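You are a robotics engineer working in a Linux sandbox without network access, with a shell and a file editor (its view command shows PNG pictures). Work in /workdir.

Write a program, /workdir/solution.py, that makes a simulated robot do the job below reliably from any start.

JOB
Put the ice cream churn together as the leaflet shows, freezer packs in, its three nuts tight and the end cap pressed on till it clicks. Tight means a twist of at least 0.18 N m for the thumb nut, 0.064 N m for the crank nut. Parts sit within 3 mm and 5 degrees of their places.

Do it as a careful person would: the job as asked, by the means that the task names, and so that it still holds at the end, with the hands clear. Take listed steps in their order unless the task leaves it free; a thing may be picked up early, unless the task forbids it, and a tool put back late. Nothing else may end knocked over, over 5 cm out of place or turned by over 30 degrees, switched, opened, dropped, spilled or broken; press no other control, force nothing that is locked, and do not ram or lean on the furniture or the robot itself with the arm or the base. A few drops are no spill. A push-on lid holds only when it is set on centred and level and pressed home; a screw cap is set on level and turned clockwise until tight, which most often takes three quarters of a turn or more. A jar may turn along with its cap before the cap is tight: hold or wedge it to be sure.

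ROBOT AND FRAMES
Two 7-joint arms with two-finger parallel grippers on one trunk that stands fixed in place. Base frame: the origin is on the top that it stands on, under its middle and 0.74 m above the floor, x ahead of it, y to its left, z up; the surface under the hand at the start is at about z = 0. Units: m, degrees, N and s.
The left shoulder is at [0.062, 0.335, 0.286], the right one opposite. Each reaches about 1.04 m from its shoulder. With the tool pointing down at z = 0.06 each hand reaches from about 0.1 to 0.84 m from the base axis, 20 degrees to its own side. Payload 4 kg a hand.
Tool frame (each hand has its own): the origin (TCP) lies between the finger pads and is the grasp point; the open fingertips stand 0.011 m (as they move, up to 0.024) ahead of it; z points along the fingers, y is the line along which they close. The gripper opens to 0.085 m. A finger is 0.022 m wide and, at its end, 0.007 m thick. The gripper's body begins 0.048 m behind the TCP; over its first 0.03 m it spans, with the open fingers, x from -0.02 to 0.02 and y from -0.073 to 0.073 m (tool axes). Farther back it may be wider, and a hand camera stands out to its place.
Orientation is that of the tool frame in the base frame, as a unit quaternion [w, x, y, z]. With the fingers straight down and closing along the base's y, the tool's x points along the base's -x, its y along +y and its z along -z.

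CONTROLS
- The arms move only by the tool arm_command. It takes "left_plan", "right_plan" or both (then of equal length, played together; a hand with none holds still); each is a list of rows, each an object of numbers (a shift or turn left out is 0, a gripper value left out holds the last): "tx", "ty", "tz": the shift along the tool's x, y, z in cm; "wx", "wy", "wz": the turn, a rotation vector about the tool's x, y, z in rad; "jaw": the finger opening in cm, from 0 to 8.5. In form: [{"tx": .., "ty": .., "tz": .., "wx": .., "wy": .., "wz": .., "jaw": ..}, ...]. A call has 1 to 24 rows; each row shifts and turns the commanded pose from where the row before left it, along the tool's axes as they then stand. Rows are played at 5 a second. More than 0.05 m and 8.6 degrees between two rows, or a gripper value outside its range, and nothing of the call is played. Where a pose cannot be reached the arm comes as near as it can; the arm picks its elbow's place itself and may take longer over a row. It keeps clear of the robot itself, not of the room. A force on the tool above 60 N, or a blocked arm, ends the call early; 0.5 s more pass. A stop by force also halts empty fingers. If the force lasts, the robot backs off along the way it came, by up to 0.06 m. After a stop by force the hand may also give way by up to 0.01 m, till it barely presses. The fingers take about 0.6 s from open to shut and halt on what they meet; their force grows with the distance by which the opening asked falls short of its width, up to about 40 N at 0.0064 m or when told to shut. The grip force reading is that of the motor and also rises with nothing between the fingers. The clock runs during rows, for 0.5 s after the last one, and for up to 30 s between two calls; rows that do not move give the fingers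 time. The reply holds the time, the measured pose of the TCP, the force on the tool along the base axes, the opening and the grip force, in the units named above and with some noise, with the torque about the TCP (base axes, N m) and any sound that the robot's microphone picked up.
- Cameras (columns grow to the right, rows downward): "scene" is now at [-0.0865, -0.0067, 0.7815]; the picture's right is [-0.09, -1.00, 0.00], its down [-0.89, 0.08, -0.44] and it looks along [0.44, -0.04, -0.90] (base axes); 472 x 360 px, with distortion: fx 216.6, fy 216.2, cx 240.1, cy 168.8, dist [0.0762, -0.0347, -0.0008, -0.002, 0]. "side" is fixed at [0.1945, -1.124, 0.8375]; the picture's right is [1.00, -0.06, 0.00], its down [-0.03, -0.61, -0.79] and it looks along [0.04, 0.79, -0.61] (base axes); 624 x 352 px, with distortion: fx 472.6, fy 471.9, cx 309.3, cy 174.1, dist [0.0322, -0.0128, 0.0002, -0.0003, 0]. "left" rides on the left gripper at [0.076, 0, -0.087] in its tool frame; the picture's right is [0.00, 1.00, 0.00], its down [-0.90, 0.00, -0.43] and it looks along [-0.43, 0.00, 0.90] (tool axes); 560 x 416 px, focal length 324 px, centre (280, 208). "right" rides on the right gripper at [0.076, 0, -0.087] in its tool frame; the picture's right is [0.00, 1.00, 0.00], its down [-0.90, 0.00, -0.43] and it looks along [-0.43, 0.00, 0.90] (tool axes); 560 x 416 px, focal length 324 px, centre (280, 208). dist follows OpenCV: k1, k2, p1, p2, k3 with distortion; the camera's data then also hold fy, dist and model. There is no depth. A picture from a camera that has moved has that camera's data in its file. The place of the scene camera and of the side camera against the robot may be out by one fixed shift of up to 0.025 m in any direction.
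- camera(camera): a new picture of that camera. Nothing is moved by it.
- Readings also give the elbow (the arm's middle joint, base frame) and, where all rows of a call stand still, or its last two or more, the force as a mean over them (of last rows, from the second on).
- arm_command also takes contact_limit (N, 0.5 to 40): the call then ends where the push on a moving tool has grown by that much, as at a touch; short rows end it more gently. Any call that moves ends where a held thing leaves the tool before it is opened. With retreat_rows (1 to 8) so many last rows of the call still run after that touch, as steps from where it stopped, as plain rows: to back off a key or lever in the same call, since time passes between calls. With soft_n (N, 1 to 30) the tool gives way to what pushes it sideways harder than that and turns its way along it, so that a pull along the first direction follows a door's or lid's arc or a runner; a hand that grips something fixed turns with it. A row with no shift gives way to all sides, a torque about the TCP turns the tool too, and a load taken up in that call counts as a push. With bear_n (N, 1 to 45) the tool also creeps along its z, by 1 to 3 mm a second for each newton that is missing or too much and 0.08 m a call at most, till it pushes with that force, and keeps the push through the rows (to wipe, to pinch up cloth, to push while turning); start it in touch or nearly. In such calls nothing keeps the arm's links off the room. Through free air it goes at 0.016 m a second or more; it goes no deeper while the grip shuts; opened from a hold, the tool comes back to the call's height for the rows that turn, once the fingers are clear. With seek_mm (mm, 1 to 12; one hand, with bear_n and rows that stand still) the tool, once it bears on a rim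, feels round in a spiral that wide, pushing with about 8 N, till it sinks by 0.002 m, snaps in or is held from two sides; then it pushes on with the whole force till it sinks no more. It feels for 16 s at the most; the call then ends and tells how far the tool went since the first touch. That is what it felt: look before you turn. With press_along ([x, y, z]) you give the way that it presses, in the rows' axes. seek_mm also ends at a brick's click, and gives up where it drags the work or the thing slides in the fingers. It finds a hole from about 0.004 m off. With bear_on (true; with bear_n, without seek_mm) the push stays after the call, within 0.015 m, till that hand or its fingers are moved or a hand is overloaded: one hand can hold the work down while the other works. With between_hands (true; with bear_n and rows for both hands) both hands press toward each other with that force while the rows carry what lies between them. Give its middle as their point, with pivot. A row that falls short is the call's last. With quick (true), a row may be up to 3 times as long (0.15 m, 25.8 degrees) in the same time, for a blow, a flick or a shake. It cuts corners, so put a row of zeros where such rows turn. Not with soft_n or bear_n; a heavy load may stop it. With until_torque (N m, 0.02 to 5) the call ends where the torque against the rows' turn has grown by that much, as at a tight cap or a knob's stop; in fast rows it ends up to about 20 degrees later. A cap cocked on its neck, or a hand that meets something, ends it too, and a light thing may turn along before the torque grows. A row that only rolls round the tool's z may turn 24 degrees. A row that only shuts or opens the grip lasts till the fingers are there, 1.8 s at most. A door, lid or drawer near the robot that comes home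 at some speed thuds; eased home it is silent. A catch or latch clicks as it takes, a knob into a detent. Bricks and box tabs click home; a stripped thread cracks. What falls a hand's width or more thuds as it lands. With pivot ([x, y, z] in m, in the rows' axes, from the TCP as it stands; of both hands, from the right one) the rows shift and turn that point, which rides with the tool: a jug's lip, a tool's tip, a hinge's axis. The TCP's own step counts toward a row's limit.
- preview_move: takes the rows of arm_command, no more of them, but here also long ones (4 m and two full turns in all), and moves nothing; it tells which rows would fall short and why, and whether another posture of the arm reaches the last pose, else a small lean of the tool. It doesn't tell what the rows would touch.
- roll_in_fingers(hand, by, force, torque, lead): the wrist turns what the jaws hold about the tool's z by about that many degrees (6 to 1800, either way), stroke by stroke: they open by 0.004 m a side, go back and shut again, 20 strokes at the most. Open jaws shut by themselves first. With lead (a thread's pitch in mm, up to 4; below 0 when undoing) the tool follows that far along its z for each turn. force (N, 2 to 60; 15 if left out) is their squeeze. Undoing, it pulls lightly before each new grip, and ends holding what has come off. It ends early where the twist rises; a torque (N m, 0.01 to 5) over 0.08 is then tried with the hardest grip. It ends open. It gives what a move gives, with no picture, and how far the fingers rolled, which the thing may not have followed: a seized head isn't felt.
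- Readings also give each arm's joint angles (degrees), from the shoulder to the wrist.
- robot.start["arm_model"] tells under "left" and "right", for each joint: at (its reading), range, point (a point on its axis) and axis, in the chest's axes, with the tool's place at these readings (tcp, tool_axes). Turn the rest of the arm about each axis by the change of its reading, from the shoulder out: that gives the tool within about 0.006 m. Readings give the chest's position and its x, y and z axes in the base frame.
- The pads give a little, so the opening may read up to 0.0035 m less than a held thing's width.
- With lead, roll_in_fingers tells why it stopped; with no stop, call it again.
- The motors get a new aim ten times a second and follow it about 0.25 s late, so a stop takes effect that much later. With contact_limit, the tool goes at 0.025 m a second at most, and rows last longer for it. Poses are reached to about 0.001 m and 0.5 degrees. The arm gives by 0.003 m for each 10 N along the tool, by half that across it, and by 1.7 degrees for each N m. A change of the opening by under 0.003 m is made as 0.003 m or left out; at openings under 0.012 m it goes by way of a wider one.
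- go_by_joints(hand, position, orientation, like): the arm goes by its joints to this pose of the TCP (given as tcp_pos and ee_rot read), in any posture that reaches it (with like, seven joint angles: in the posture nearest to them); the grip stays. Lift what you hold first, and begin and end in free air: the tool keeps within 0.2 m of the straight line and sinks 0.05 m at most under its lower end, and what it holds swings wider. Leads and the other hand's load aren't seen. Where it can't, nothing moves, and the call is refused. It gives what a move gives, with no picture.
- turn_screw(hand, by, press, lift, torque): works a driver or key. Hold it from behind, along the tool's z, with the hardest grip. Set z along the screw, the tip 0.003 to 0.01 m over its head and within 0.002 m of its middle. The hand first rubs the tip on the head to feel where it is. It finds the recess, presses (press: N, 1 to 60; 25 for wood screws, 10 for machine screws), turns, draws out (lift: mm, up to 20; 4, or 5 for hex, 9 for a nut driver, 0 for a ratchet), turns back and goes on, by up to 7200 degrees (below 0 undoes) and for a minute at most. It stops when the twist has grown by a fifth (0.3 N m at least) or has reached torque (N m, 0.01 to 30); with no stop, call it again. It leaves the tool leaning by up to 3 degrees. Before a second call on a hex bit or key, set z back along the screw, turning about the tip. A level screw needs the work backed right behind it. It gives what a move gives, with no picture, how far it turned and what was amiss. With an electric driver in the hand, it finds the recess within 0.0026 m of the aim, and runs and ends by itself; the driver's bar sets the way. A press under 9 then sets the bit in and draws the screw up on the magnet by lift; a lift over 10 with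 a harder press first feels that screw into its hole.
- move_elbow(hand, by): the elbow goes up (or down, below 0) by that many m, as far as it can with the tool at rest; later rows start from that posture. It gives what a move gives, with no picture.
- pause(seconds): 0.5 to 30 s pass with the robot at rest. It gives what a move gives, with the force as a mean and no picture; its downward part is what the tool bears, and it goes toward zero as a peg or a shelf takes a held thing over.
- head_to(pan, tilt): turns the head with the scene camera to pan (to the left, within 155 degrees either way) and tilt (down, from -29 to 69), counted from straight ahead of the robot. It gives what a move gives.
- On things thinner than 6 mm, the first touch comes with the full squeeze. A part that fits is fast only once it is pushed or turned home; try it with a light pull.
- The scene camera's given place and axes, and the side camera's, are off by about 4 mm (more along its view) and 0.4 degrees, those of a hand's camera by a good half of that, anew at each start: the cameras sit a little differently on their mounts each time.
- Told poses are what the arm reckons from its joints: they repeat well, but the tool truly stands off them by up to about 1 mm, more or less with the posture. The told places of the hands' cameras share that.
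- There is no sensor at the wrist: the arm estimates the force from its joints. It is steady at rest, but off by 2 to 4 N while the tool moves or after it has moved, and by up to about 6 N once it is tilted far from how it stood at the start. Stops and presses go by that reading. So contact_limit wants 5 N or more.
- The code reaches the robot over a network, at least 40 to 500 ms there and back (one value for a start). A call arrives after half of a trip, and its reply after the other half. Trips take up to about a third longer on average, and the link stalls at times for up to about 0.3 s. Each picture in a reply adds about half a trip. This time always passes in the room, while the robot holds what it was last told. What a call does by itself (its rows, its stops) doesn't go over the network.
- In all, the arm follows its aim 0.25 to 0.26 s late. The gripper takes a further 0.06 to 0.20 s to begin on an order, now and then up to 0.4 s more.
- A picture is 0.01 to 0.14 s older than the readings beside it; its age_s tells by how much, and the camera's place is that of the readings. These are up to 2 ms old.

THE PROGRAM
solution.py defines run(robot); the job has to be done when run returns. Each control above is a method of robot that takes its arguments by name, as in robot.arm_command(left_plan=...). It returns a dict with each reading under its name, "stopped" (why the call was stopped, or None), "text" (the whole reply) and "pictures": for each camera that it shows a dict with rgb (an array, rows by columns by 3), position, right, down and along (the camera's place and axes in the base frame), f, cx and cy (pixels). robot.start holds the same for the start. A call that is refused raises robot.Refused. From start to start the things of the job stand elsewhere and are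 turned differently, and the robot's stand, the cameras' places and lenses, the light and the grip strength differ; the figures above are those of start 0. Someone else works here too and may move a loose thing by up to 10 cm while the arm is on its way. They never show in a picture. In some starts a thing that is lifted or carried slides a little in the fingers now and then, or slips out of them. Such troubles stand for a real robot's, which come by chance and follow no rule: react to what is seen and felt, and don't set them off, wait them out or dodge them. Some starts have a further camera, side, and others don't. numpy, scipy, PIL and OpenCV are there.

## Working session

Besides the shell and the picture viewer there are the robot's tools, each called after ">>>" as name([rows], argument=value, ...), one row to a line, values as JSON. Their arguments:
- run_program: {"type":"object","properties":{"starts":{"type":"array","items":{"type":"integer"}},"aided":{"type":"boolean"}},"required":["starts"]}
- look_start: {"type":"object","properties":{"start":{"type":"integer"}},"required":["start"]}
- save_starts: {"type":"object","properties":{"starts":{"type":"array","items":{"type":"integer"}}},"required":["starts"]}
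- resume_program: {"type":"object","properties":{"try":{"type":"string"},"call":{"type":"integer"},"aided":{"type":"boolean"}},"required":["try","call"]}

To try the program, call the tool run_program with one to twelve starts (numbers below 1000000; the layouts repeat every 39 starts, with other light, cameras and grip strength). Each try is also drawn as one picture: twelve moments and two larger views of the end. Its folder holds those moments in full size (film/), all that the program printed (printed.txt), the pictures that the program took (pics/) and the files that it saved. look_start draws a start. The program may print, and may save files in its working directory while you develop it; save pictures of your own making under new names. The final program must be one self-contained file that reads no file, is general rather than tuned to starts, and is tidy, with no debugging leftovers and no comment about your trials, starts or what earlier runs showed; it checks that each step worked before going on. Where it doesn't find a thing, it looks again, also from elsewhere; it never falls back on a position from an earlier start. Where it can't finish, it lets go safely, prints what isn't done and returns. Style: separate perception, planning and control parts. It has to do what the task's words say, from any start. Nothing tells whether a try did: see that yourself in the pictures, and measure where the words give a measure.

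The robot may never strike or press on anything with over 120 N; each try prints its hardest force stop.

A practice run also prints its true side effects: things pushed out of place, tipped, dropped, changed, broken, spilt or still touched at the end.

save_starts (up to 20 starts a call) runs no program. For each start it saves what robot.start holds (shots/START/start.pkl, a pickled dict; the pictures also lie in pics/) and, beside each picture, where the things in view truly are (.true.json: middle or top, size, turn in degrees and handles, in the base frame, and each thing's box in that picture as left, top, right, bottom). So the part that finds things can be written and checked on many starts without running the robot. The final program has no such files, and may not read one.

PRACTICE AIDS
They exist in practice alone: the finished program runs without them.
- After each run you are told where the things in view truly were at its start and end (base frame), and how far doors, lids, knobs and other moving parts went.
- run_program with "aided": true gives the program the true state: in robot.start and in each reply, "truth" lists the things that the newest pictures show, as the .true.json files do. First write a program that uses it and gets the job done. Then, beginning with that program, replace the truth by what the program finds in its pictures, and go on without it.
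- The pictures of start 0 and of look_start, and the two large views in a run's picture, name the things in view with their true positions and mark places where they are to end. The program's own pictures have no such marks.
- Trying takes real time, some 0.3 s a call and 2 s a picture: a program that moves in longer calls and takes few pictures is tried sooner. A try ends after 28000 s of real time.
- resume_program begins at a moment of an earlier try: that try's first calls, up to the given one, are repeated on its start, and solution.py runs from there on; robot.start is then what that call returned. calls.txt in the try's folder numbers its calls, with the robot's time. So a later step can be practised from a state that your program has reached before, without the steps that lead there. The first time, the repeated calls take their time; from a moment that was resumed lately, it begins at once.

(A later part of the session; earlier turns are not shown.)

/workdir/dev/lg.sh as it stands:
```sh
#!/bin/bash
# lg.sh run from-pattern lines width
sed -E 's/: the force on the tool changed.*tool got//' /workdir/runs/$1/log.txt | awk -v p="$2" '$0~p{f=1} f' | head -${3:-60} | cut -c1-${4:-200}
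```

>>> run_program(starts=[0,2,3,5,6,8,11,19])

```text
start 0: the program ran to its end; ended at 847 s after 329 calls; force stops 0; side effects: ch cap is still touched; picture: runs/013_start0/film.png
truly, at the start (base frame, m): churn tub middle [0.268, -0.034, 0.084], turned 13.0 degrees; cream can middle [0.406, 0.334, 0.067], turned -37.0 degrees; dasher shaft middle [0.462, 0.15, 0.101], turned -90.0 degrees; paddle middle [0.25, -0.304, 0.022], turned -46.0 degrees; paddle middle [0.35, -0.306, 0.022], turned -46.0 degrees; paddle middle [0.479, -0.32, 0.022], turned 144.0 degrees; can lid middle [0.096, 0.175, 0.011], turned -76.0 degrees; freezer pack middle [0.22, 0.15, 0.063], turned -90.0 degrees; freezer pack middle [0.393, 0.223, 0.063], turned 39.0 degrees; freezer pack middle [0.314, 0.192, 0.063], turned -105.0 degrees; freezer pack middle [0.482, 0.071, 0.055], turned 110.0 degrees; bridge middle [0.353, -0.211, 0.022], turned -1.0 degrees; bushing middle [0.233, -0.378, 0.017], turned -91.0 degrees; crank middle [0.327, -0.393, 0.04], turned -1.0 degrees; crank grip middle [0.435, -0.425, 0.031], turned 34.0 degrees; thumb nut middle [0.183, 0.318, 0.011], turned 58.0 degrees
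truly, at the end (base frame, m): churn tub middle [0.352, -0.17, 0.098], turned 28.0 degrees; cream can middle [0.362, -0.185, 0.061], turned -140.0 degrees; dasher shaft middle [0.236, -0.614, 0.014], turned -11.0 degrees; paddle middle [0.25, -0.304, 0.022], turned -46.0 degrees; paddle middle [0.35, -0.306, 0.022], turned -46.0 degrees; paddle middle [0.479, -0.41, 0.022], turned 112.0 degrees; can lid middle [0.096, 0.175, 0.011], turned -76.0 degrees; freezer pack middle [0.22, 0.15, 0.063], turned -90.0 degrees; freezer pack middle [0.393, 0.223, 0.063], turned 39.0 degrees; freezer pack middle [0.314, 0.192, 0.063], turned -105.0 degrees; freezer pack middle [0.482, 0.071, 0.055], turned 110.0 degrees; bridge middle [0.209, -0.661, 0.019], turned 150.0 degrees; bushing middle [0.215, -0.65, 0.014], turned -30.0 degrees; crank middle [0.265, -0.63, 0.012], turned -30.0 degrees; crank grip middle [0.295, -0.647, 0.011], turned 159.0 degrees; thumb nut middle [0.183, 0.318, 0.011], turned 58.0 degrees
Stopped, because the right arm refused a move: it found no way there; nothing moved. Not fitted: end cap.
The hands are not clear, because the end cap slipped out of the fingers.
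11 troubles

start 2: the program ran to its end; ended at 858 s after 528 calls; force stops 0; side effects: none; picture: runs/013_start2/film.png
truly, at the start (base frame, m): churn tub middle [0.28, -0.034, 0.084], turned -12.0 degrees; cream can middle [0.424, 0.351, 0.067], turned -93.0 degrees; dasher shaft middle [0.462, 0.15, 0.101], turned -90.0 degrees; paddle middle [0.24, -0.31, 0.022], turned -45.0 degrees; paddle middle [0.388, -0.347, 0.022], turned -1.0 degrees; paddle middle [0.484, -0.306, 0.022], turned 100.0 degrees; can lid middle [0.28, 0.26, 0.019], turned -90.0 degrees; freezer pack middle [0.22, 0.15, 0.063], turned -90.0 degrees; freezer pack middle [0.28, 0.15, 0.063], turned -90.0 degrees; freezer pack middle [0.485, 0.213, 0.063], turned -161.0 degrees; freezer pack middle [0.384, 0.225, 0.063], turned 72.0 degrees; bridge middle [0.34, -0.215, 0.022], turned 0.0 degrees; bushing middle [0.225, -0.385, 0.017], turned -90.0 degrees; crank middle [0.385, -0.453, 0.04], turned -72.0 degrees; crank grip middle [0.466, -0.382, 0.031], turned 92.0 degrees; thumb nut middle [0.135, 0.213, 0.007], turned -95.0 degrees
truly, at the end (base frame, m): churn tub middle [0.28, -0.034, 0.084], turned -12.0 degrees; cream can middle [0.28, -0.034, 0.071], turned -149.0 degrees; dasher shaft middle [0.462, 0.15, 0.101], turned -90.0 degrees; paddle middle [0.24, -0.31, 0.022], turned -45.0 degrees; paddle middle [0.388, -0.347, 0.022], turned -1.0 degrees; paddle middle [0.484, -0.306, 0.022], turned 100.0 degrees; can lid middle [0.28, 0.26, 0.019], turned -90.0 degrees; freezer pack middle [0.22, 0.15, 0.063], turned -90.0 degrees; freezer pack middle [0.28, 0.15, 0.063], turned -90.0 degrees; freezer pack middle [0.485, 0.213, 0.063], turned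 -161.0 degrees; freezer pack middle [0.384, 0.225, 0.063], turned 72.0 degrees; bridge middle [0.34, -0.215, 0.022], turned 0.0 degrees; bushing middle [0.225, -0.385, 0.017], turned -90.0 degrees; crank middle [0.385, -0.453, 0.04], turned -72.0 degrees; crank grip middle [0.466, -0.382, 0.031], turned 92.0 degrees; thumb nut middle [0.135, 0.213, 0.007], turned -95.0 degrees
Stopped, because the can is nowhere to be seen. Not fitted: can, shaft, bridge, bushing, crank, crank grip, crank nut, end cap.
8 troubles

start 3: the program ran to its end; ended at 824 s after 291 calls; force stops 0; side effects: ch grip is still touched; ch cap is still touched; picture: runs/013_start3/film.png
truly, at the start (base frame, m): churn tub middle [0.294, 0.26, 0.084], turned -83.0 degrees; cream can middle [0.441, 0.626, 0.067], turned -156.0 degrees; dasher shaft middle [0.466, 0.451, 0.101], turned -92.0 degrees; paddle middle [0.24, -0.01, 0.022], turned -45.0 degrees; paddle middle [0.34, -0.01, 0.022], turned -45.0 degrees; paddle middle [0.44, -0.01, 0.022], turned -45.0 degrees; can lid middle [0.061, 0.479, 0.011], turned 137.0 degrees; freezer pack middle [0.224, 0.458, 0.063], turned -92.0 degrees; freezer pack middle [0.284, 0.457, 0.063], turned -92.0 degrees; freezer pack middle [0.346, 0.625, 0.063], turned 96.0 degrees; freezer pack middle [0.404, 0.453, 0.063], turned -92.0 degrees; bridge middle [0.34, 0.085, 0.022], turned 0.0 degrees; bushing middle [0.457, -0.156, 0.017], turned -155.0 degrees; crank middle [0.386, -0.121, 0.04], turned 45.0 degrees; crank grip middle [0.468, -0.101, 0.031], turned 69.0 degrees; thumb nut middle [0.22, 0.659, 0.015], turned -166.0 degrees
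truly, at the end (base frame, m): churn tub middle [0.294, 0.26, 0.084], turned -83.0 degrees; cream can middle [0.295, 0.258, 0.072], turned 93.0 degrees; dasher shaft middle [0.293, 0.26, 0.11], turned -54.0 degrees; paddle middle [0.24, -0.01, 0.022], turned -45.0 degrees; paddle middle [0.34, -0.01, 0.022], turned -45.0 degrees; paddle middle [0.44, -0.01, 0.022], turned -45.0 degrees; can lid middle [0.061, 0.479, 0.011], turned 137.0 degrees; freezer pack middle [0.224, 0.458, 0.063], turned -92.0 degrees; freezer pack middle [0.284, 0.457, 0.063], turned -92.0 degrees; freezer pack middle [0.346, 0.625, 0.063], turned 96.0 degrees; freezer pack middle [0.404, 0.453, 0.063], turned -92.0 degrees; bridge middle [0.293, 0.26, 0.153], turned -83.0 degrees; bushing middle [0.293, 0.261, 0.158], turned -107.0 degrees; crank middle [0.27, 0.292, 0.194], turned 126.0 degrees; crank grip middle [0.251, 0.319, 0.188], turned 170.0 degrees; thumb nut middle [0.22, 0.659, 0.015], turned -166.0 degrees
Stopped, because there is no room for the end cap. Not fitted: end cap.
The hands are not clear, because there is no room for the end cap.
11 troubles

start 5: the program ran to its end; ended at 711 s after 275 calls; force stops 0; side effects: none; picture: runs/013_start5/film.png
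truly, at the start (base frame, m): churn tub middle [0.28, 0.158, 0.084], turned -93.0 degrees; cream can middle [0.452, 0.465, 0.067], turned 164.0 degrees; dasher shaft middle [0.462, 0.35, 0.101], turned -90.0 degrees; paddle middle [0.181, -0.16, 0.021], turned -106.0 degrees; paddle middle [0.315, -0.101, 0.022], turned -135.0 degrees; paddle middle [0.487, -0.132, 0.022], turned -118.0 degrees; can lid middle [0.06, 0.506, 0.011], turned -99.0 degrees; freezer pack middle [0.147, 0.279, 0.011], turned -19.0 degrees; freezer pack middle [0.482, 0.275, 0.055], turned -87.0 degrees; freezer pack middle [0.34, 0.35, 0.063], turned -90.0 degrees; freezer pack middle [0.409, 0.27, 0.055], turned -97.0 degrees; bridge middle [0.34, -0.015, 0.022], turned 0.0 degrees; bushing middle [0.361, -0.288, 0.012], turned -125.0 degrees; crank middle [0.319, -0.197, 0.04], turned 0.0 degrees; crank grip middle [0.44, -0.225, 0.031], turned 149.0 degrees; thumb nut middle [0.225, 0.55, 0.015], turned -90.0 degrees
truly, at the end (base frame, m): churn tub middle [0.292, 0.024, 0.108], turned 173.0 degrees; cream can middle [0.276, 0.028, 0.093], turned -44.0 degrees; dasher shaft middle [0.318, -0.118, 0.107], turned -146.0 degrees; paddle middle [0.181, -0.16, 0.021], turned -106.0 degrees; paddle middle [0.315, -0.101, 0.022], turned -135.0 degrees; paddle middle [0.487, -0.132, 0.022], turned -118.0 degrees; can lid middle [0.06, 0.506, 0.011], turned -99.0 degrees; freezer pack middle [0.147, 0.279, 0.011], turned -19.0 degrees; freezer pack middle [0.482, 0.275, 0.055], turned -87.0 degrees; freezer pack middle [0.34, 0.35, 0.063], turned -90.0 degrees; freezer pack middle [0.409, 0.27, 0.055], turned -97.0 degrees; bridge middle [0.314, -0.087, 0.116], turned -96.0 degrees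; bushing middle [0.321, -0.133, 0.101], turned -50.0 degrees; crank middle [0.347, -0.195, 0.054], turned 31.0 degrees; crank grip middle [0.364, -0.186, 0.024], turned -88.0 degrees; thumb nut middle [0.225, 0.55, 0.015], turned -90.0 degrees
Stopped, because the end cap cannot be gripped where it lies. Not fitted: end cap.
8 troubles

start 6: the program ran to its end; ended at 907 s after 420 calls; force stops 0; side effects: none; picture: runs/013_start6/film.png
truly, at the start (base frame, m): churn tub middle [0.3, -0.136, 0.084], turned -89.0 degrees; cream can middle [0.478, 0.22, 0.067], turned -165.0 degrees; dasher shaft middle [0.462, 0.05, 0.101], turned -90.0 degrees; paddle middle [0.217, -0.418, 0.022], turned -44.0 degrees; paddle middle [0.317, -0.416, 0.022], turned -44.0 degrees; paddle middle [0.417, -0.413, 0.022], turned -44.0 degrees; can lid middle [0.212, 0.152, 0.019], turned -14.0 degrees; freezer pack middle [0.22, 0.05, 0.063], turned -90.0 degrees; freezer pack middle [0.447, -0.038, 0.055], turned -22.0 degrees; freezer pack middle [0.331, 0.152, 0.063], turned -159.0 degrees; freezer pack middle [0.37, 0.257, 0.063], turned -49.0 degrees; bridge middle [0.315, -0.321, 0.022], turned 1.0 degrees; bushing middle [0.502, -0.531, 0.009], turned 170.0 degrees; crank middle [0.296, -0.549, 0.04], turned -69.0 degrees; crank grip middle [0.36, -0.569, 0.031], turned 31.0 degrees; thumb nut middle [0.041, 0.183, 0.007], turned 159.0 degrees
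truly, at the end (base frame, m): churn tub middle [0.463, -0.242, 0.094], turned -153.0 degrees; cream can middle [0.464, -0.258, 0.065], turned 159.0 degrees; dasher shaft middle [0.494, -0.375, 0.055], turned 164.0 degrees; paddle middle [0.217, -0.418, 0.022], turned -44.0 degrees; paddle middle [0.317, -0.416, 0.022], turned -44.0 degrees; paddle middle [0.456, -0.415, 0.022], turned -69.0 degrees; can lid middle [0.212, 0.152, 0.019], turned -14.0 degrees; freezer pack middle [0.22, 0.05, 0.063], turned -90.0 degrees; freezer pack middle [0.447, -0.038, 0.055], turned -22.0 degrees; freezer pack middle [0.331, 0.152, 0.063], turned -159.0 degrees; freezer pack middle [0.37, 0.257, 0.063], turned -49.0 degrees; bridge middle [0.507, -0.326, 0.066], turned 25.0 degrees; bushing middle [0.481, -0.423, 0.045], turned 166.0 degrees; crank middle [0.438, -0.453, 0.038], turned 165.0 degrees; crank grip middle [0.404, -0.445, 0.037], turned -17.0 degrees; thumb nut middle [0.041, 0.183, 0.007], turned 159.0 degrees
Stopped, because the end cap is nowhere to be seen. Not fitted: end cap.
8 troubles

start 8: the program ran to its end; ended at 309 s after 144 calls; force stops 0; side effects: ch bush is still touched; picture: runs/013_start8/film.png
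truly, at the start (base frame, m): churn tub middle [0.322, -0.04, 0.084], turned 2.0 degrees; cream can middle [0.41, 0.309, 0.067], turned 29.0 degrees; dasher shaft middle [0.464, 0.16, 0.101], turned -90.0 degrees; paddle middle [0.229, -0.291, 0.022], turned -49.0 degrees; paddle middle [0.329, -0.298, 0.022], turned -49.0 degrees; paddle middle [0.445, -0.355, 0.022], turned -171.0 degrees; can lid middle [0.08, 0.191, 0.011], turned -91.0 degrees; freezer pack middle [0.222, 0.159, 0.063], turned -90.0 degrees; freezer pack middle [0.282, 0.159, 0.063], turned -90.0 degrees; freezer pack middle [0.342, 0.159, 0.063], turned -90.0 degrees; freezer pack middle [0.464, 0.212, 0.063], turned 16.0 degrees; bridge middle [0.336, -0.203, 0.022], turned -4.0 degrees; bushing middle [0.215, -0.438, 0.017], turned -178.0 degrees; crank middle [0.302, -0.383, 0.04], turned -4.0 degrees; crank grip middle [0.475, -0.262, 0.031], turned -154.0 degrees; thumb nut middle [0.202, 0.335, 0.015], turned -14.0 degrees
truly, at the end (base frame, m): churn tub middle [0.321, -0.039, 0.084], turned 3.0 degrees; cream can middle [0.322, -0.039, 0.071], turned -27.0 degrees; dasher shaft middle [0.322, -0.039, 0.107], turned -83.0 degrees; paddle middle [0.229, -0.291, 0.022], turned -49.0 degrees; paddle middle [0.329, -0.298, 0.022], turned -49.0 degrees; paddle middle [0.445, -0.355, 0.022], turned -171.0 degrees; can lid middle [0.08, 0.191, 0.011], turned -91.0 degrees; freezer pack middle [0.222, 0.159, 0.063], turned -90.0 degrees; freezer pack middle [0.282, 0.159, 0.063], turned -90.0 degrees; freezer pack middle [0.342, 0.159, 0.063], turned -90.0 degrees; freezer pack middle [0.464, 0.212, 0.063], turned 16.0 degrees; bridge middle [0.32, -0.039, 0.153], turned 3.0 degrees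; bushing middle [0.317, -0.035, 0.229], turned -57.0 degrees; crank middle [0.302, -0.383, 0.04], turned -4.0 degrees; crank grip middle [0.475, -0.262, 0.031], turned -154.0 degrees; thumb nut middle [0.202, 0.335, 0.015], turned -14.0 degrees
Stopped, because there is no room for the bushing. Not fitted: bushing, crank, crank grip, crank nut, end cap.
The hands are not clear, because there is no room for the bushing.
11 troubles

start 11: the program ran to its end; ended at 887 s after 326 calls; force stops 0; side effects: none; picture: runs/013_start11/film.png
truly, at the start (base frame, m): churn tub middle [0.329, 0.15, 0.084], turned -177.0 degrees; cream can middle [0.457, 0.555, 0.067], turned 94.0 degrees; dasher shaft middle [0.462, 0.35, 0.101], turned -90.0 degrees; paddle middle [0.24, -0.11, 0.022], turned -45.0 degrees; paddle middle [0.34, -0.11, 0.022], turned -45.0 degrees; paddle middle [0.469, -0.117, 0.022], turned -162.0 degrees; can lid middle [0.3, 0.461, 0.019], turned 93.0 degrees; freezer pack middle [0.22, 0.35, 0.063], turned -90.0 degrees; freezer pack middle [0.274, 0.269, 0.049], turned -176.0 degrees; freezer pack middle [0.34, 0.35, 0.063], turned -90.0 degrees; freezer pack middle [0.391, 0.446, 0.063], turned 42.0 degrees; bridge middle [0.34, -0.015, 0.022], turned 0.0 degrees; bushing middle [0.177, -0.209, 0.012], turned 143.0 degrees; crank middle [0.187, -0.274, 0.032], turned -2.0 degrees; crank grip middle [0.305, -0.263, 0.031], turned 88.0 degrees; thumb nut middle [0.028, 0.467, 0.007], turned 22.0 degrees
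truly, at the end (base frame, m): churn tub middle [0.45, 0.276, 0.097], turned 162.0 degrees; cream can middle [0.476, 0.278, 0.071], turned -144.0 degrees; dasher shaft middle [0.508, 0.401, 0.049], turned -69.0 degrees; paddle middle [0.24, -0.11, 0.022], turned -45.0 degrees; paddle middle [0.34, -0.11, 0.022], turned -45.0 degrees; paddle middle [0.469, -0.117, 0.022], turned -162.0 degrees; can lid middle [0.3, 0.462, 0.019], turned 93.0 degrees; freezer pack middle [0.219, 0.351, 0.063], turned -90.0 degrees; freezer pack middle [0.277, 0.24, 0.011], turned -177.0 degrees; freezer pack middle [0.34, 0.351, 0.063], turned -90.0 degrees; freezer pack middle [0.391, 0.446, 0.063], turned 43.0 degrees; bridge middle [0.474, 0.384, 0.069], turned -44.0 degrees; bushing middle [0.547, 0.419, 0.029], turned 116.0 degrees; crank middle [0.568, 0.466, 0.017], turned 113.0 degrees; crank grip middle [0.556, 0.498, 0.021], turned 99.0 degrees; thumb nut middle [0.028, 0.467, 0.007], turned 22.0 degrees
Stopped, because the end cap is not where it was. Not fitted: end cap.
8 troubles

start 19: the program ran to its end; ended at 309 s after 154 calls; force stops 0; side effects: none; picture: runs/013_start19/film.png
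truly, at the start (base frame, m): churn tub middle [0.314, 0.271, 0.084], turned -4.0 degrees; cream can middle [0.412, 0.639, 0.067], turned -133.0 degrees; dasher shaft middle [0.469, 0.453, 0.101], turned -89.0 degrees; paddle middle [0.187, -0.026, 0.022], turned 135.0 degrees; paddle middle [0.315, 0.017, 0.022], turned -44.0 degrees; paddle middle [0.415, 0.019, 0.022], turned -44.0 degrees; can lid middle [0.038, 0.498, 0.011], turned 57.0 degrees; freezer pack middle [0.227, 0.451, 0.063], turned -89.0 degrees; freezer pack middle [0.431, 0.533, 0.063], turned -131.0 degrees; freezer pack middle [0.347, 0.452, 0.063], turned -89.0 degrees; freezer pack middle [0.334, 0.527, 0.063], turned -128.0 degrees; bridge middle [0.314, 0.112, 0.022], turned 1.0 degrees; bushing middle [0.261, -0.122, 0.017], turned -29.0 degrees; crank middle [0.368, -0.067, 0.04], turned 176.0 degrees; crank grip middle [0.499, -0.096, 0.011], turned -84.0 degrees; thumb nut middle [0.23, 0.651, 0.015], turned -89.0 degrees
truly, at the end (base frame, m): churn tub middle [0.314, 0.271, 0.084], turned -4.0 degrees; cream can middle [0.315, 0.272, 0.071], turned 149.0 degrees; dasher shaft middle [0.315, 0.273, 0.107], turned -93.0 degrees; paddle middle [0.187, -0.026, 0.022], turned 135.0 degrees; paddle middle [0.315, 0.017, 0.022], turned -44.0 degrees; paddle middle [0.415, 0.019, 0.022], turned -44.0 degrees; can lid middle [0.038, 0.498, 0.011], turned 57.0 degrees; freezer pack middle [0.227, 0.451, 0.063], turned -89.0 degrees; freezer pack middle [0.431, 0.533, 0.063], turned -131.0 degrees; freezer pack middle [0.347, 0.452, 0.063], turned -89.0 degrees; freezer pack middle [0.334, 0.527, 0.063], turned -128.0 degrees; bridge middle [0.315, 0.272, 0.153], turned -4.0 degrees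; bushing middle [0.315, 0.272, 0.159], turned 26.0 degrees; crank middle [0.313, 0.239, 0.198], turned -93.0 degrees; crank grip middle [0.452, -0.03, 0.019], turned 113.0 degrees; thumb nut middle [0.23, 0.651, 0.015], turned -89.0 degrees
Stopped, because the crank grip cannot be gripped where it lies. Not fitted: crank grip, crank nut, end cap.
8 troubles
```

```bash
cd /workdir; for s in 0 2 3 5 6 8 11 19; do echo "--- $s"; grep -E "TROUBLE|== end" runs/013_start$s/log.txt | cut -c1-130 | head -4;  grep -E "== end" runs/013_start$s/log.txt; done; dev/lg.sh 013_start0 "step 7" 90 260
```

```text
--- 0
  TROUBLE 247 v52 the end cap does not click
  TROUBLE 250 v52 the right arm fell short
  TROUBLE 251 v52 the end cap slipped out of the fingers
  TROUBLE 275 v59 the end cap slipped out of the fingers
== end 329 t 847 real 1747 rss 211
--- 2
  TROUBLE 43 v14 the can slipped out of the fingers
  TROUBLE 118 v46 the can is nowhere to be seen
  TROUBLE 186 v74 the can is nowhere to be seen
  TROUBLE 254 v102 the can is nowhere to be seen
== end 528 t 858 real 914 rss 281
--- 3
  TROUBLE 216 v47 the end cap does not click
  TROUBLE 241 v50 the end cap does not click
  TROUBLE 266 v53 the end cap does not click
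  TROUBLE 291 v56 the end cap does not click
== end 291 t 823 real 1919 rss 209
--- 5
  TROUBLE 223 v48 the right arm refused a move: it found no way there; nothing moved
  TROUBLE 224 v48 the right arm refused a move: it found no way there; nothing moved
  TROUBLE 250 v51 the end cap does not click
  TROUBLE 255 v52 something is in the way on the table
== end 275 t 711 real 1572 rss 211
--- 6
  TROUBLE 238 v51 the end cap does not click
  TROUBLE 241 v51 the end cap slipped out of the fingers
  TROUBLE 267 v61 the end cap is not where it was
  TROUBLE 290 v70 the end cap is not where it was
== end 420 t 907 real 1805 rss 279
--- 8
  TROUBLE 110 v29 the bushing is hard to make out
  TROUBLE 144 v33 the bushing does not go into its place
  TROUBLE 144 v33 there is no room for the bushing
  TROUBLE 144 v33 there is no room for the bushing
== end 144 t 309 real 617 rss 209
--- 11
  TROUBLE 236 v50 the end cap does not click
  TROUBLE 261 v53 the end cap does not click
  TROUBLE 264 v53 the end cap slipped out of the fingers
  TROUBLE 283 v58 the left hand missed its grip
== end 326 t 886 real 2120 rss 210
--- 19
  TROUBLE 143 v34 the crank grip slipped out of the fingers
  TROUBLE 152 v38 the crank grip cannot be gripped where it lies
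  TROUBLE 152 v38 the crank grip cannot be gripped where it lies
  TROUBLE 152 v38 the crank grip cannot be gripped where it lies
== end 154 t 309 real 506 rss 204
== step 7 crank nut call 163 t 324 real 558 rss 207
  plan right [266.5 -464.9 13.4] pitch -30 hold 0 cost 6.24 to [150.0 -200.0 0.0] tilt 0 1.0s
  update v39 crank nut True [-1.1 0.0 0.3][2.2 -1.5 -1.4] tilt 30.2 score 0.86
  plan right [265.1 -465.2 13.6] pitch -30 hold 0 cost 5.79 to [150.0 -200.0 0.0] tilt 0 0.9s
  update v40 crank nut True [-0.4 0.3 0.1][0.1 0.5 0.4] tilt 30.2 score 0.872
  plan right [264.8 -464.9 13.7] pitch -30 hold 0 cost 5.74 to [150.0 -200.0 0.0] tilt 0 0.9s
  close right w 25.7
  grip 173 w 25.7 [0.2 0.2 -0.0][-0.6 0.0 0.0]
  inhand v41 [-1.0 -0.0 -0.1][0.0 0.1 -0.0] sup 0.76 146
  # 179 arm_ r {'contact_limit': 7} F [0.3 -2.3 -0.3]  stopped in row 6 (right hand)
  plan left [150.0 -200.0 8.7] pitch 0 hold 0 cost 1.31 final 0.2s
  update v42 crank nut True [0.9 -0.7 0.0][-0.0 0.0 -0.0] tilt 7.12e-05 score 0.882
  plan left [150.9 -200.7 8.7] pitch 0 hold 0 cost 0.213 final 0.2s
  close left w 25.7
  grip 191 w 25.7 [0.2 0.5 -0.4][0.1 -0.1 -0.1]
  inhand v43 [-0.1 0.0 -0.9][0.0 -0.0 -0.0] sup 0.781 163
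    refit v43 tub [0.1 -0.2 -0.0][0.0 -0.0 -0.2] sup 0.809 392
    refit v43 can [0.1 -0.1 0.0][-0.0 -0.0 0.0] sup 0.891 241
    refit v43 shaft [-0.5 2.4 0.0][0.0 -0.0 1.4] sup 0.764 93
    refit v43 bridge [0.2 0.4 0.0][0.0 0.0 0.0] sup 0.856 419
    refit v43 crank [0.0 -0.3 -0.2][-0.4 0.4 -0.2] sup 0.809 257
  # 200 arm_ l {'contact_limit': 7} F [1.4 0.4 1.9]  stopped in row 4 (left hand)
  lower True short 8.23 [0.5 -0.1 8.2][0.0 0.0 0.0]
  close right w 23.5
  # 208 roll l {'by': 540, 'lead': 1.0, 'force': 15, 'torque': 0.1} F [1.4 1.2 1.2]  fingers rolled: 540.0|strokes: 4
    refit v44 tub [-1.0 0.3 -0.0][0.0 -0.0 -0.0] sup 0.759 435
    refit v44 can [-1.1 -0.6 0.0][0.0 -0.0 0.0] sup 0.872 255
    refit v44 shaft [-2.2 1.7 -0.0][0.0 -0.0 1.5] sup 0.563 143
    refit v44 bridge [0.2 -0.4 0.0][-0.0 -0.0 0.0] sup 0.862 554
    refit v44 crank [2.0 -0.3 0.2][0.4 -0.1 -2.9] sup 0.569 241
    refit v44 crank [2.0 -0.3 0.2][0.4 -0.1 -2.9] sup 0.569 241
    refit v44 crank [1.4 -0.5 0.1][-0.0 0.5 -6.6] sup 0.367 238
    refit v44 crank [4.3 -0.1 0.0][-0.2 0.1 -6.2] sup 0.331 234
    refit v44 crank [4.5 2.4 -0.0][-0.1 0.0 -7.9] sup 0.342 301
    refit v44 crank [-1.5 0.3 0.0][0.2 0.1 1.6] sup 0.337 215
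    refit v44 crank [3.4 3.5 0.0][0.2 -0.1 -6.6] sup 0.331 184
    refit v44 crank [1.7 -2.1 -0.2][0.8 -0.2 8.5] sup 0.35 240
    refit v44 crank [2.3 -2.1 -0.2][-0.3 -0.5 1.1] sup 0.377 267
    refit v44 crank [-0.1 6.9 -0.5][0.9 -0.5 -5.8] sup 0.364 359
    refit v44 crank [-2.1 4.9 -0.2][0.3 -0.0 -5.6] sup 0.362 426
    refit v44 crank [-3.5 5.0 -0.1][0.2 -0.1 -11.6] sup 0.351 442
    refit v44 crank [-3.4 4.2 -0.1][0.2 -0.1 -9.5] sup 0.297 471
    refit v44 crank [-1.4 0.4 -0.0][0.2 0.4 -0.1] sup 0.3 474
    refit v44 crank [1.5 -1.6 0.2][-0.3 -0.0 2.0] sup 0.304 458
    refit v44 crank [2.3 -1.7 0.4][-0.7 0.2 8.0] sup 0.403 433
    refit v44 crank [1.3 -0.5 0.1][-0.3 0.2 5.3] sup 0.388 419
    refit v44 crank [-1.0 2.7 -0.5][0.9 0.1 -1.0] sup 0.391 323
    refit v44 crank [3.5 -0.7 0.6][-0.7 -0.7 1.5] sup 0.404 413
    refit v44 crank [-0.2 1.3 -0.1][0.2 -0.0 -0.0] sup 0.329 446
    refit v44 crank [-2.0 -2.6 0.0][-0.3 0.2 -3.3] sup 0.342 460
    refit v44 crank [0.3 3.1 -0.2][0.0 0.3 5.7] sup 0.295 477
    refit v44 crank [0.2 6.3 0.0][-0.1 -0.0 12.4] sup 0.326 481
    refit v44 crank [0.4 4.9 0.1][0.9 -0.2 3.6] sup 0.378 479
    refit v44 crank [-2.1 4.9 -0.1][0.3 0.4 7.4] sup 0.299 437
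    refit v44 crank [1.6 -2.2 0.2][0.2 -0.2 -4.4] sup 0.297 422
    refit v44 crank [-3.3 4.2 -0.1][0.2 0.4 5.7] sup 0.332 319
    refit v44 crank [1.9 -2.5 0.0][-0.1 -0.2 -3.4] sup 0.337 250
    refit v44 crank [-4.5 0.2 -0.1][-0.2 0.0 7.5] sup 0.371 162
    refit v44 crank [-5.3 -0.4 -0.1][-0.0 0.6 4.4] sup 0.4 165
    refit v44 crank [1.6 -1.3 0.1][0.1 -0.2 -1.0] sup 0.366 190
    refit v44 crank nut [-0.2 0.3 -1.2][-0.0 -0.0 0.0] sup 0.731 162
  nut 5.54 tool [1.5 -0.8 32.0] tilt 2.11 t 458
  # 211 roll l {'by': 540, 'lead': 1.0, 'force': 15, 'torque': 0.1} F [2.0 2.3 1.0]  fingers rolled: 540.0|strokes: 4
    refit v45 tub [0.0 0.2 -0.0][-0.0 0.0 0.0] sup 0.765 432
    refit v45 can [1.4 0.2 0.0][0.0 0.0 0.0] sup 0.89 258
    refit v45 shaft [1.7 0.8 -0.0][-0.0 -0.0 -4.6] sup 0.544 134
    refit v45 bridge [-0.0 0.0 0.0][-0.0 0.0 0.0] sup 0.872 558
    refit v45 crank [-0.0 -0.6 0.2][0.3 -0.0 0.3] sup 0.589 227
    refit v45 crank [-0.0 -0.6 0.2][0.3 -0.0 0.3] sup 0.589 227
    refit v45 crank [0.7 0.8 -0.0][0.1 -0.3 0.8] sup 0.362 252
    refit v45 crank [1.9 0.8 -0.1][-0.2 0.1 -4.3] sup 0.353 235
    refit v45 crank [0.6 0.1 -0.1][0.2 -0.3 1.0] sup 0.361 284
    refit v45 crank [-1.8 -3.7 -0.0][-0.2 0.1 5.6] sup 0.33 209
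    refit v45 crank [-0.4 -0.3 0.1][-0.1 0.2 -0.0] sup 0.367 184
    refit v45 crank [1.1 4.3 -0.1][-0.0 -0.2 -6.6] sup 0.32 176
    refit v45 crank [0.2 -1.3 -0.4][0.3 -0.6 4.2] sup 0.376 272
    refit v45 crank [0.7 0.2 -0.1][0.7 0.1 5.4] sup 0.356 355
    refit v45 crank [-1.0 4.8 -0.3][0.2 -0.4 -6.9] sup 0.345 388
    refit v45 crank [0.4 -0.7 0.0][-0.3 -0.1 2.4] sup 0.365 468
    refit v45 crank [2.4 -2.5 0.3][-0.4 0.0 3.1] sup 0.276 478
    refit v45 crank [-3.3 0.5 0.1][-0.1 0.1 -5.7] sup 0.253 490
    refit v45 crank [-3.4 0.7 0.0][-0.0 0.0 -5.8] sup 0.289 485
    refit v45 crank [-2.2 -0.2 -0.4][0.7 0.0 -3.7] sup 0.314 470
    refit v45 crank [0.0 -1.1 0.2][-0.3 -0.0 -0.5] sup 0.42 443
    refit v45 crank [1.8 -0.3 -0.3][0.3 0.4 3.8] sup 0.362 352
    refit v45 crank [2.8 2.3 0.6][-0.6 -0.9 7.7] sup 0.402 432
    refit v45 crank [-0.1 -0.9 0.3][-0.5 -0.2 -1.2] sup 0.354 456
    refit v45 crank [-1.5 -2.9 -0.0][-0.6 0.6 -0.9] sup 0.364 463
    refit v45 crank [0.0 -0.8 -0.1][-0.2 0.2 -0.7] sup 0.287 478
    refit v45 crank [0.8 7.2 -0.1][-0.0 0.2 13.4] sup 0.284 497
```

```bash
cd /workdir; cat > dev/lg.sh <<'E'
#!/bin/bash
# lg.sh run from-pattern lines width [r: keep refits]
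sed -E 's/: the force on the tool changed.*tool got//' /workdir/runs/$1/log.txt | grep -v -E "${5:-    refit}" | awk -v p="$2" '$0~p{f=1} f' | head -${3:-60} | cut -c1-${4:-200}
E
dev/lg.sh 013_start0 "# 208" 42 330; for s in 3 5 6 11; do echo "--- $s"; dev/lg.sh 013_start$s "step 7" 200 | grep -E "roll|nut [0-9-]|lower|press|close|heard|TROUBLE" | head -26 | cut -c1-200; done
```

```text
  # 208 roll l {'by': 540, 'lead': 1.0, 'force': 15, 'torque': 0.1} F [1.4 1.2 1.2]  fingers rolled: 540.0|strokes: 4
  nut 5.54 tool [1.5 -0.8 32.0] tilt 2.11 t 458
  # 211 roll l {'by': 540, 'lead': 1.0, 'force': 15, 'torque': 0.1} F [2.0 2.3 1.0]  fingers rolled: 540.0|strokes: 4
  nut 2.28 tool [0.9 -0.0 30.8] tilt 0.413 t 506
  # 214 roll l {'by': 540, 'lead': 1.0, 'force': 15, 'torque': 0.1} F [-0.2 1.4 -0.4]  fingers rolled: 540.0|strokes: 4
  nut 1.9 tool [1.0 -0.2 27.3] tilt 0.256 t 554
  # 217 roll l {'by': 540, 'lead': 1.0, 'force': 15, 'torque': 0.1} F [0.9 2.2 0.6]  fingers rolled: 540.0|strokes: 4
  nut 0.402 tool [1.0 0.0 27.1] tilt 0.256 t 603
  # 220 roll l {'by': 540, 'lead': 1.0, 'force': 15, 'torque': 0.1} F [-0.3 1.6 2.3]  fingers rolled: 12.0|strokes: 2|stopped: the twist at the wrist rose to the torque asked for
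  nut 1.84 tool [-0.4 -0.8 26.9] tilt 0.229 t 626
  # 223 roll l {'by': 90, 'lead': 1.0, 'force': 15, 'torque': 0.1} F [0.0 1.7 1.1]  fingers rolled: 2.0|strokes: 2|stopped: the twist at the wrist rose to the torque asked for
  nut 1.91 tool [-0.2 0.9 29.3] tilt 0.362 t 640
== step 8 end cap call 228 t 644 real 1350 rss 207
  plan right [371.5 -454.2 15.2] pitch 0 hold 0 cost 1.01 final 0.3s
  update v51 end cap True [-0.6 -1.2 0.0][0.0 0.0 -0.0] tilt 3.91e-05 score 0.784
  plan right [370.9 -455.3 15.2] pitch 0 hold 0 cost 0.762 final 0.3s
  close right w 18.1
  grip 236 w 18.1 [0.0 0.1 0.3][-0.2 0.2 -0.2]
  inhand v52 [-0.6 0.0 0.4][0.0 -0.5 -0.0] sup 0.822 126
  # 244 arm_ r {'contact_limit': 7} F [0.4 -0.4 0.8]  stopped in row 7 (right hand)
  lower True short -0.665 [0.8 -1.0 -0.7][0.2 0.2 -0.0]
  # 245 arm_ r {'bear_n': 20} F [2.5 -9.3 19.0]  heard: snap
  press 20 False [2.8 -1.3 -5.2][0.1 -0.6 0.2]
  press 32 False [1.8 -0.8 -3.9][0.2 -0.2 -0.1]
  press 45 False [0.9 -0.5 -1.5][0.3 -0.2 -0.1]
  TROUBLE 247 v52 the end cap does not click
  TROUBLE 250 v52 the right arm fell short
  # 251 go_b r {} F [-0.1 0.3 4.4]  stopped (right hand): the held thing left the tool; the commanded pose is now the measured one
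  TROUBLE 251 v52 the end cap slipped out of the fingers
  # 253 arm_ r {} F [0.5 -0.3 -0.9]  heard: thud
  found v56 end cap [283.1 -626.7 9.1] tilt 90.2 0.552
== step 8 end cap call 261 t 713 real 1529 rss 208
  plan right [283.1 -626.7 9.1] pitch 45 hold 0 cost 10.9 to [290.0 -620.0 0.0] tilt 0 1.1s
  update v57 end cap True [0.9 3.1 0.9][-0.0 0.3 -0.3] tilt 90.1 score 0.627
  update v58 end cap True [-1.1 -2.6 0.9][-0.2 0.1 0.1] tilt 89.8 score 0.615
  plan right [283.0 -626.2 11.0] pitch 45 hold 0 cost 10.1 to [290.0 -620.0 0.0] tilt 0 1.3s
  close right w 17.5
  grip 271 w 17.5 [-0.2 -0.5 0.1][0.0 0.1 0.1]
  inhand v59 [-1.4 0.1 -3.8][0.0 0.2 -0.0] sup 0.522 101
  # 275 arm_ r {'contact_limit': 7} F [0.7 0.9 0.1]  stopped in row 3 (right hand): the held thing left the tool; the commanded pose is now the measured one
  TROUBLE 275 v59 the end cap slipped out of the fingers
  found v63 end cap [302.5 -606.1 9.1] tilt 91.6 0.653
--- 3
  close right w 25.6
  lower True short 7.62 [-0.0 0.9 7.6][0.3 -0.3 0.0]
  close left w 23.1
  # 174 roll r {'by': 540, 'lead': 1.0, 'force': 15, 'torque': 0.1} F [0.2 -1.7 -1.7]  fingers rolled: 540.0|strokes: 4
  nut 6.73 tool [-0.3 1.2 33.3] tilt 1.06 t 426
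  # 177 roll r {'by': 540, 'lead': 1.0, 'force': 15, 'torque': 0.1} F [-0.3 -0.8 -0.7]  fingers rolled: 540.0|strokes: 4
  nut 2.85 tool [-1.0 -0.7 32.5] tilt 0.256 t 474
  # 180 roll r {'by': 540, 'lead': 1.0, 'force': 15, 'torque': 0.1} F [0.2 -1.4 -1.1]  fingers rolled: 540.0|strokes: 4
  nut 2.18 tool [-1.8 -1.1 27.9] tilt 0.362 t 522
  # 183 roll r {'by': 540, 'lead': 1.0, 'force': 15, 'torque': 0.1} F [0.3 -0.1 -1.5]  fingers rolled: 540.0|strokes: 4
  nut 1.87 tool [0.8 0.1 26.3] tilt 0.769 t 571
  # 186 roll r {'by': 540, 'lead': 1.0, 'force': 15, 'torque': 0.1} F [0.3 -0.3 -1.7]  fingers rolled: 12.0|strokes: 2|stopped: the twist at the wrist rose to the torque asked for
  nut 1.6 tool [0.2 0.5 29.1] tilt 0.472 t 595
  # 189 roll r {'by': 90, 'lead': 1.0, 'force': 15, 'torque': 0.1} F [-0.1 -1.8 -0.1]  fingers rolled: 2.0|strokes: 2|stopped: the twist at the wrist rose to the torque asked for
  nut 1.83 tool [0.8 1.3 28.1] tilt 0.256 t 609
  close left w 17.5
  lower True short 4.96 [0.0 0.8 5.0][-0.1 -0.0 0.0]
  press 20 False [2.5 0.6 -7.0][0.5 -0.3 0.1]
  press 32 False [1.2 2.1 -12.4][0.4 0.2 0.1]
  press 45 False [0.9 0.1 -0.4][0.3 0.1 -0.1]
  TROUBLE 216 v47 the end cap does not click
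  close left w 17.5
  lower True short 4.25 [0.8 0.4 4.2][-0.2 0.1 0.0]
  press 20 False [1.8 1.3 -9.0][0.3 -0.3 -0.0]
  press 32 False [1.3 -0.1 -0.8][0.5 0.1 -0.1]
  press 45 False [0.8 0.2 -0.4][0.3 0.1 0.0]
--- 5
  close left w 26.1
  close right w 26.1
  lower True short 8.01 [0.4 0.4 8.0][0.3 -0.3 0.0]
  close left w 22.8
  # 193 roll r {'by': 540, 'lead': 1.0, 'force': 15, 'torque': 0.1} F [0.3 -0.5 0.1]  fingers rolled: 540.0|strokes: 4
  nut 4.85 tool [0.4 -0.9 33.1] tilt 1.79 t 401
  # 196 roll r {'by': 540, 'lead': 1.0, 'force': 15, 'torque': 0.1} F [0.3 -0.4 -0.5]  fingers rolled: 540.0|strokes: 4
  nut 1.77 tool [-0.8 -1.1 30.6] tilt 0.344 t 448
  # 199 roll r {'by': 540, 'lead': 1.0, 'force': 15, 'torque': 0.1} F [1.5 -1.0 -0.3]  fingers rolled: 540.0|strokes: 4
  nut 1.4 tool [1.6 0.4 26.8] tilt 0.945 t 495
  # 202 roll r {'by': 540, 'lead': 1.0, 'force': 15, 'torque': 0.1} F [-0.5 -0.4 0.1]  fingers rolled: 540.0|strokes: 4
  nut -0.611 tool [1.2 0.2 27.2] tilt 0.573 t 542
  # 205 roll r {'by': 540, 'lead': 1.0, 'force': 15, 'torque': 0.1} F [-1.0 -0.3 0.5]  fingers rolled: 12.0|strokes: 2|stopped: the twist at the wrist rose to the torque asked for
  nut 1.47 tool [-1.1 -0.5 27.7] tilt 0.162 t 566
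  # 208 roll r {'by': 90, 'lead': 1.0, 'force': 15, 'torque': 0.1} F [-0.1 0.2 0.2]  fingers rolled: 2.0|strokes: 2|stopped: the twist at the wrist rose to the torque asked for
  nut 1.66 tool [0.1 0.5 29.2] tilt 0.362 t 579
  close right w 17.5
  TROUBLE 223 v48 the right arm refused a move: it found no way there; nothing moved
  TROUBLE 224 v48 the right arm refused a move: it found no way there; nothing moved
  close right w 17.5
  lower True short -0.655 [-0.4 1.0 -0.7][0.2 -0.2 0.0]
  # 248 arm_ r {'bear_n': 20} F [0.6 4.4 19.4]  heard: snap
  press 20 False [0.4 3.1 -5.8][0.3 -0.1 0.1]
  press 32 False [1.0 2.3 -2.2][0.8 -0.3 0.0]
  press 45 False [0.1 0.2 -2.2][0.0 0.0 0.0]
  TROUBLE 250 v51 the end cap does not click
--- 6
  close right w 25.7
  close left w 25.7
  lower True short 7.86 [0.5 -0.6 7.9][0.1 0.2 0.0]
  close right w 24
  # 199 roll l {'by': 540, 'lead': 1.0, 'force': 15, 'torque': 0.1} F [0.6 1.0 0.2]  fingers rolled: 540.0|strokes: 4
  nut 4.57 tool [0.1 -0.3 30.9] tilt 3.57 t 390
  # 202 roll l {'by': 540, 'lead': 1.0, 'force': 15, 'torque': 0.1} F [-1.0 0.5 1.8]  fingers rolled: 540.0|strokes: 4
  nut 2.56 tool [-0.1 1.9 30.1] tilt 0.802 t 437
  # 205 roll l {'by': 540, 'lead': 1.0, 'force': 15, 'torque': 0.1} F [0.0 -0.5 1.4]  fingers rolled: 540.0|strokes: 4
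  nut 0.0473 tool [0.2 2.1 28.5] tilt 0.895 t 484
  # 208 roll l {'by': 540, 'lead': 1.0, 'force': 15, 'torque': 0.1} F [-0.4 1.7 0.0]  fingers rolled: 540.0|strokes: 4
  nut -2.19 tool [-0.9 2.9 25.4] tilt 0.826 t 531
  # 211 roll l {'by': 540, 'lead': 1.0, 'force': 15, 'torque': 0.1} F [1.6 -1.1 -0.5]  fingers rolled: 12.0|strokes: 2|stopped: the twist at the wrist rose to the torque asked for
  nut 1.4 tool [0.8 -2.9 26.7] tilt 0.324 t 554
  # 214 roll l {'by': 90, 'lead': 1.0, 'force': 15, 'torque': 0.1} F [-0.4 1.6 0.1]  fingers rolled: 2.0|strokes: 2|stopped: the twist at the wrist rose to the torque asked for
  nut 1.58 tool [0.1 0.6 27.9] tilt 0.256 t 567
  close right w 18
  lower True short -1.49 [-0.1 -0.6 -1.5][0.1 -0.2 -0.0]
  # 236 arm_ r {'bear_n': 20} F [-0.7 -6.4 18.9]  heard: snap
  press 20 False [1.6 -1.9 -6.0][-0.8 -0.2 -0.1]
  press 32 False [2.1 -0.1 -4.4][0.5 -0.9 -0.1]
  press 45 False [1.8 0.3 -0.4][0.1 -0.4 -0.1]
  TROUBLE 238 v51 the end cap does not click
  TROUBLE 241 v51 the end cap slipped out of the fingers
  TROUBLE 267 v61 the end cap is not where it was
  TROUBLE 290 v70 the end cap is not where it was
--- 11
  close right w 25.9
  lower True short 8.19 [0.4 0.6 8.2][0.2 0.2 -0.0]
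  close left w 22.7
  # 194 roll r {'by': 540, 'lead': 1.0, 'force': 15, 'torque': 0.1} F [-0.4 0.1 -0.1]  fingers rolled: 540.0|strokes: 4
  nut 7.63 tool [0.4 2.6 32.5] tilt 2.57 t 453
  # 197 roll r {'by': 540, 'lead': 1.0, 'force': 15, 'torque': 0.1} F [0.6 0.0 -0.3]  fingers rolled: 540.0|strokes: 4
  nut 2.54 tool [-0.9 -1.1 32.7] tilt 0.584 t 501
  # 200 roll r {'by': 540, 'lead': 1.0, 'force': 15, 'torque': 0.1} F [-0.7 0.1 -0.7]  fingers rolled: 540.0|strokes: 4
  nut 1.14 tool [-1.7 -2.0 28.7] tilt 0.924 t 548
  # 203 roll r {'by': 540, 'lead': 1.0, 'force': 15, 'torque': 0.1} F [-0.1 0.1 -0.8]  fingers rolled: 540.0|strokes: 4
  nut -1.16 tool [-1.4 -1.8 26.3] tilt 0.697 t 596
  # 206 roll r {'by': 540, 'lead': 1.0, 'force': 15, 'torque': 0.1} F [0.3 -1.6 0.4]  fingers rolled: 12.0|strokes: 2|stopped: the twist at the wrist rose to the torque asked for
  nut 1.43 tool [1.2 2.1 26.8] tilt 0.324 t 620
  # 209 roll r {'by': 90, 'lead': 1.0, 'force': 15, 'torque': 0.1} F [-0.7 0.0 -0.7]  fingers rolled: 3.0|strokes: 2|stopped: the twist at the wrist rose to the torque asked for
  nut 1.89 tool [-0.2 0.3 28.2] tilt 0.324 t 635
  close left w 17.5
  lower True short -0.724 [0.5 1.2 -0.7][0.0 -0.1 0.0]
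  press 20 False [1.6 2.3 -5.1][0.2 -0.5 0.1]
  press 32 False [1.1 0.5 -3.6][-0.4 -0.3 0.1]
  press 45 False [1.8 0.7 -1.0][-0.2 -0.3 -0.0]
  TROUBLE 236 v50 the end cap does not click
  close left w 17.5
  lower True short -1.16 [0.9 0.8 -1.2][0.1 -0.1 -0.0]
  press 20 False [1.1 2.6 -5.6][0.4 -0.5 0.2]
  # 260 arm_ l {'bear_n': 32} F [2.2 12.5 34.1]  heard: snap
  press 32 False [1.9 0.3 -4.3][-0.6 -0.4 -0.1]
```

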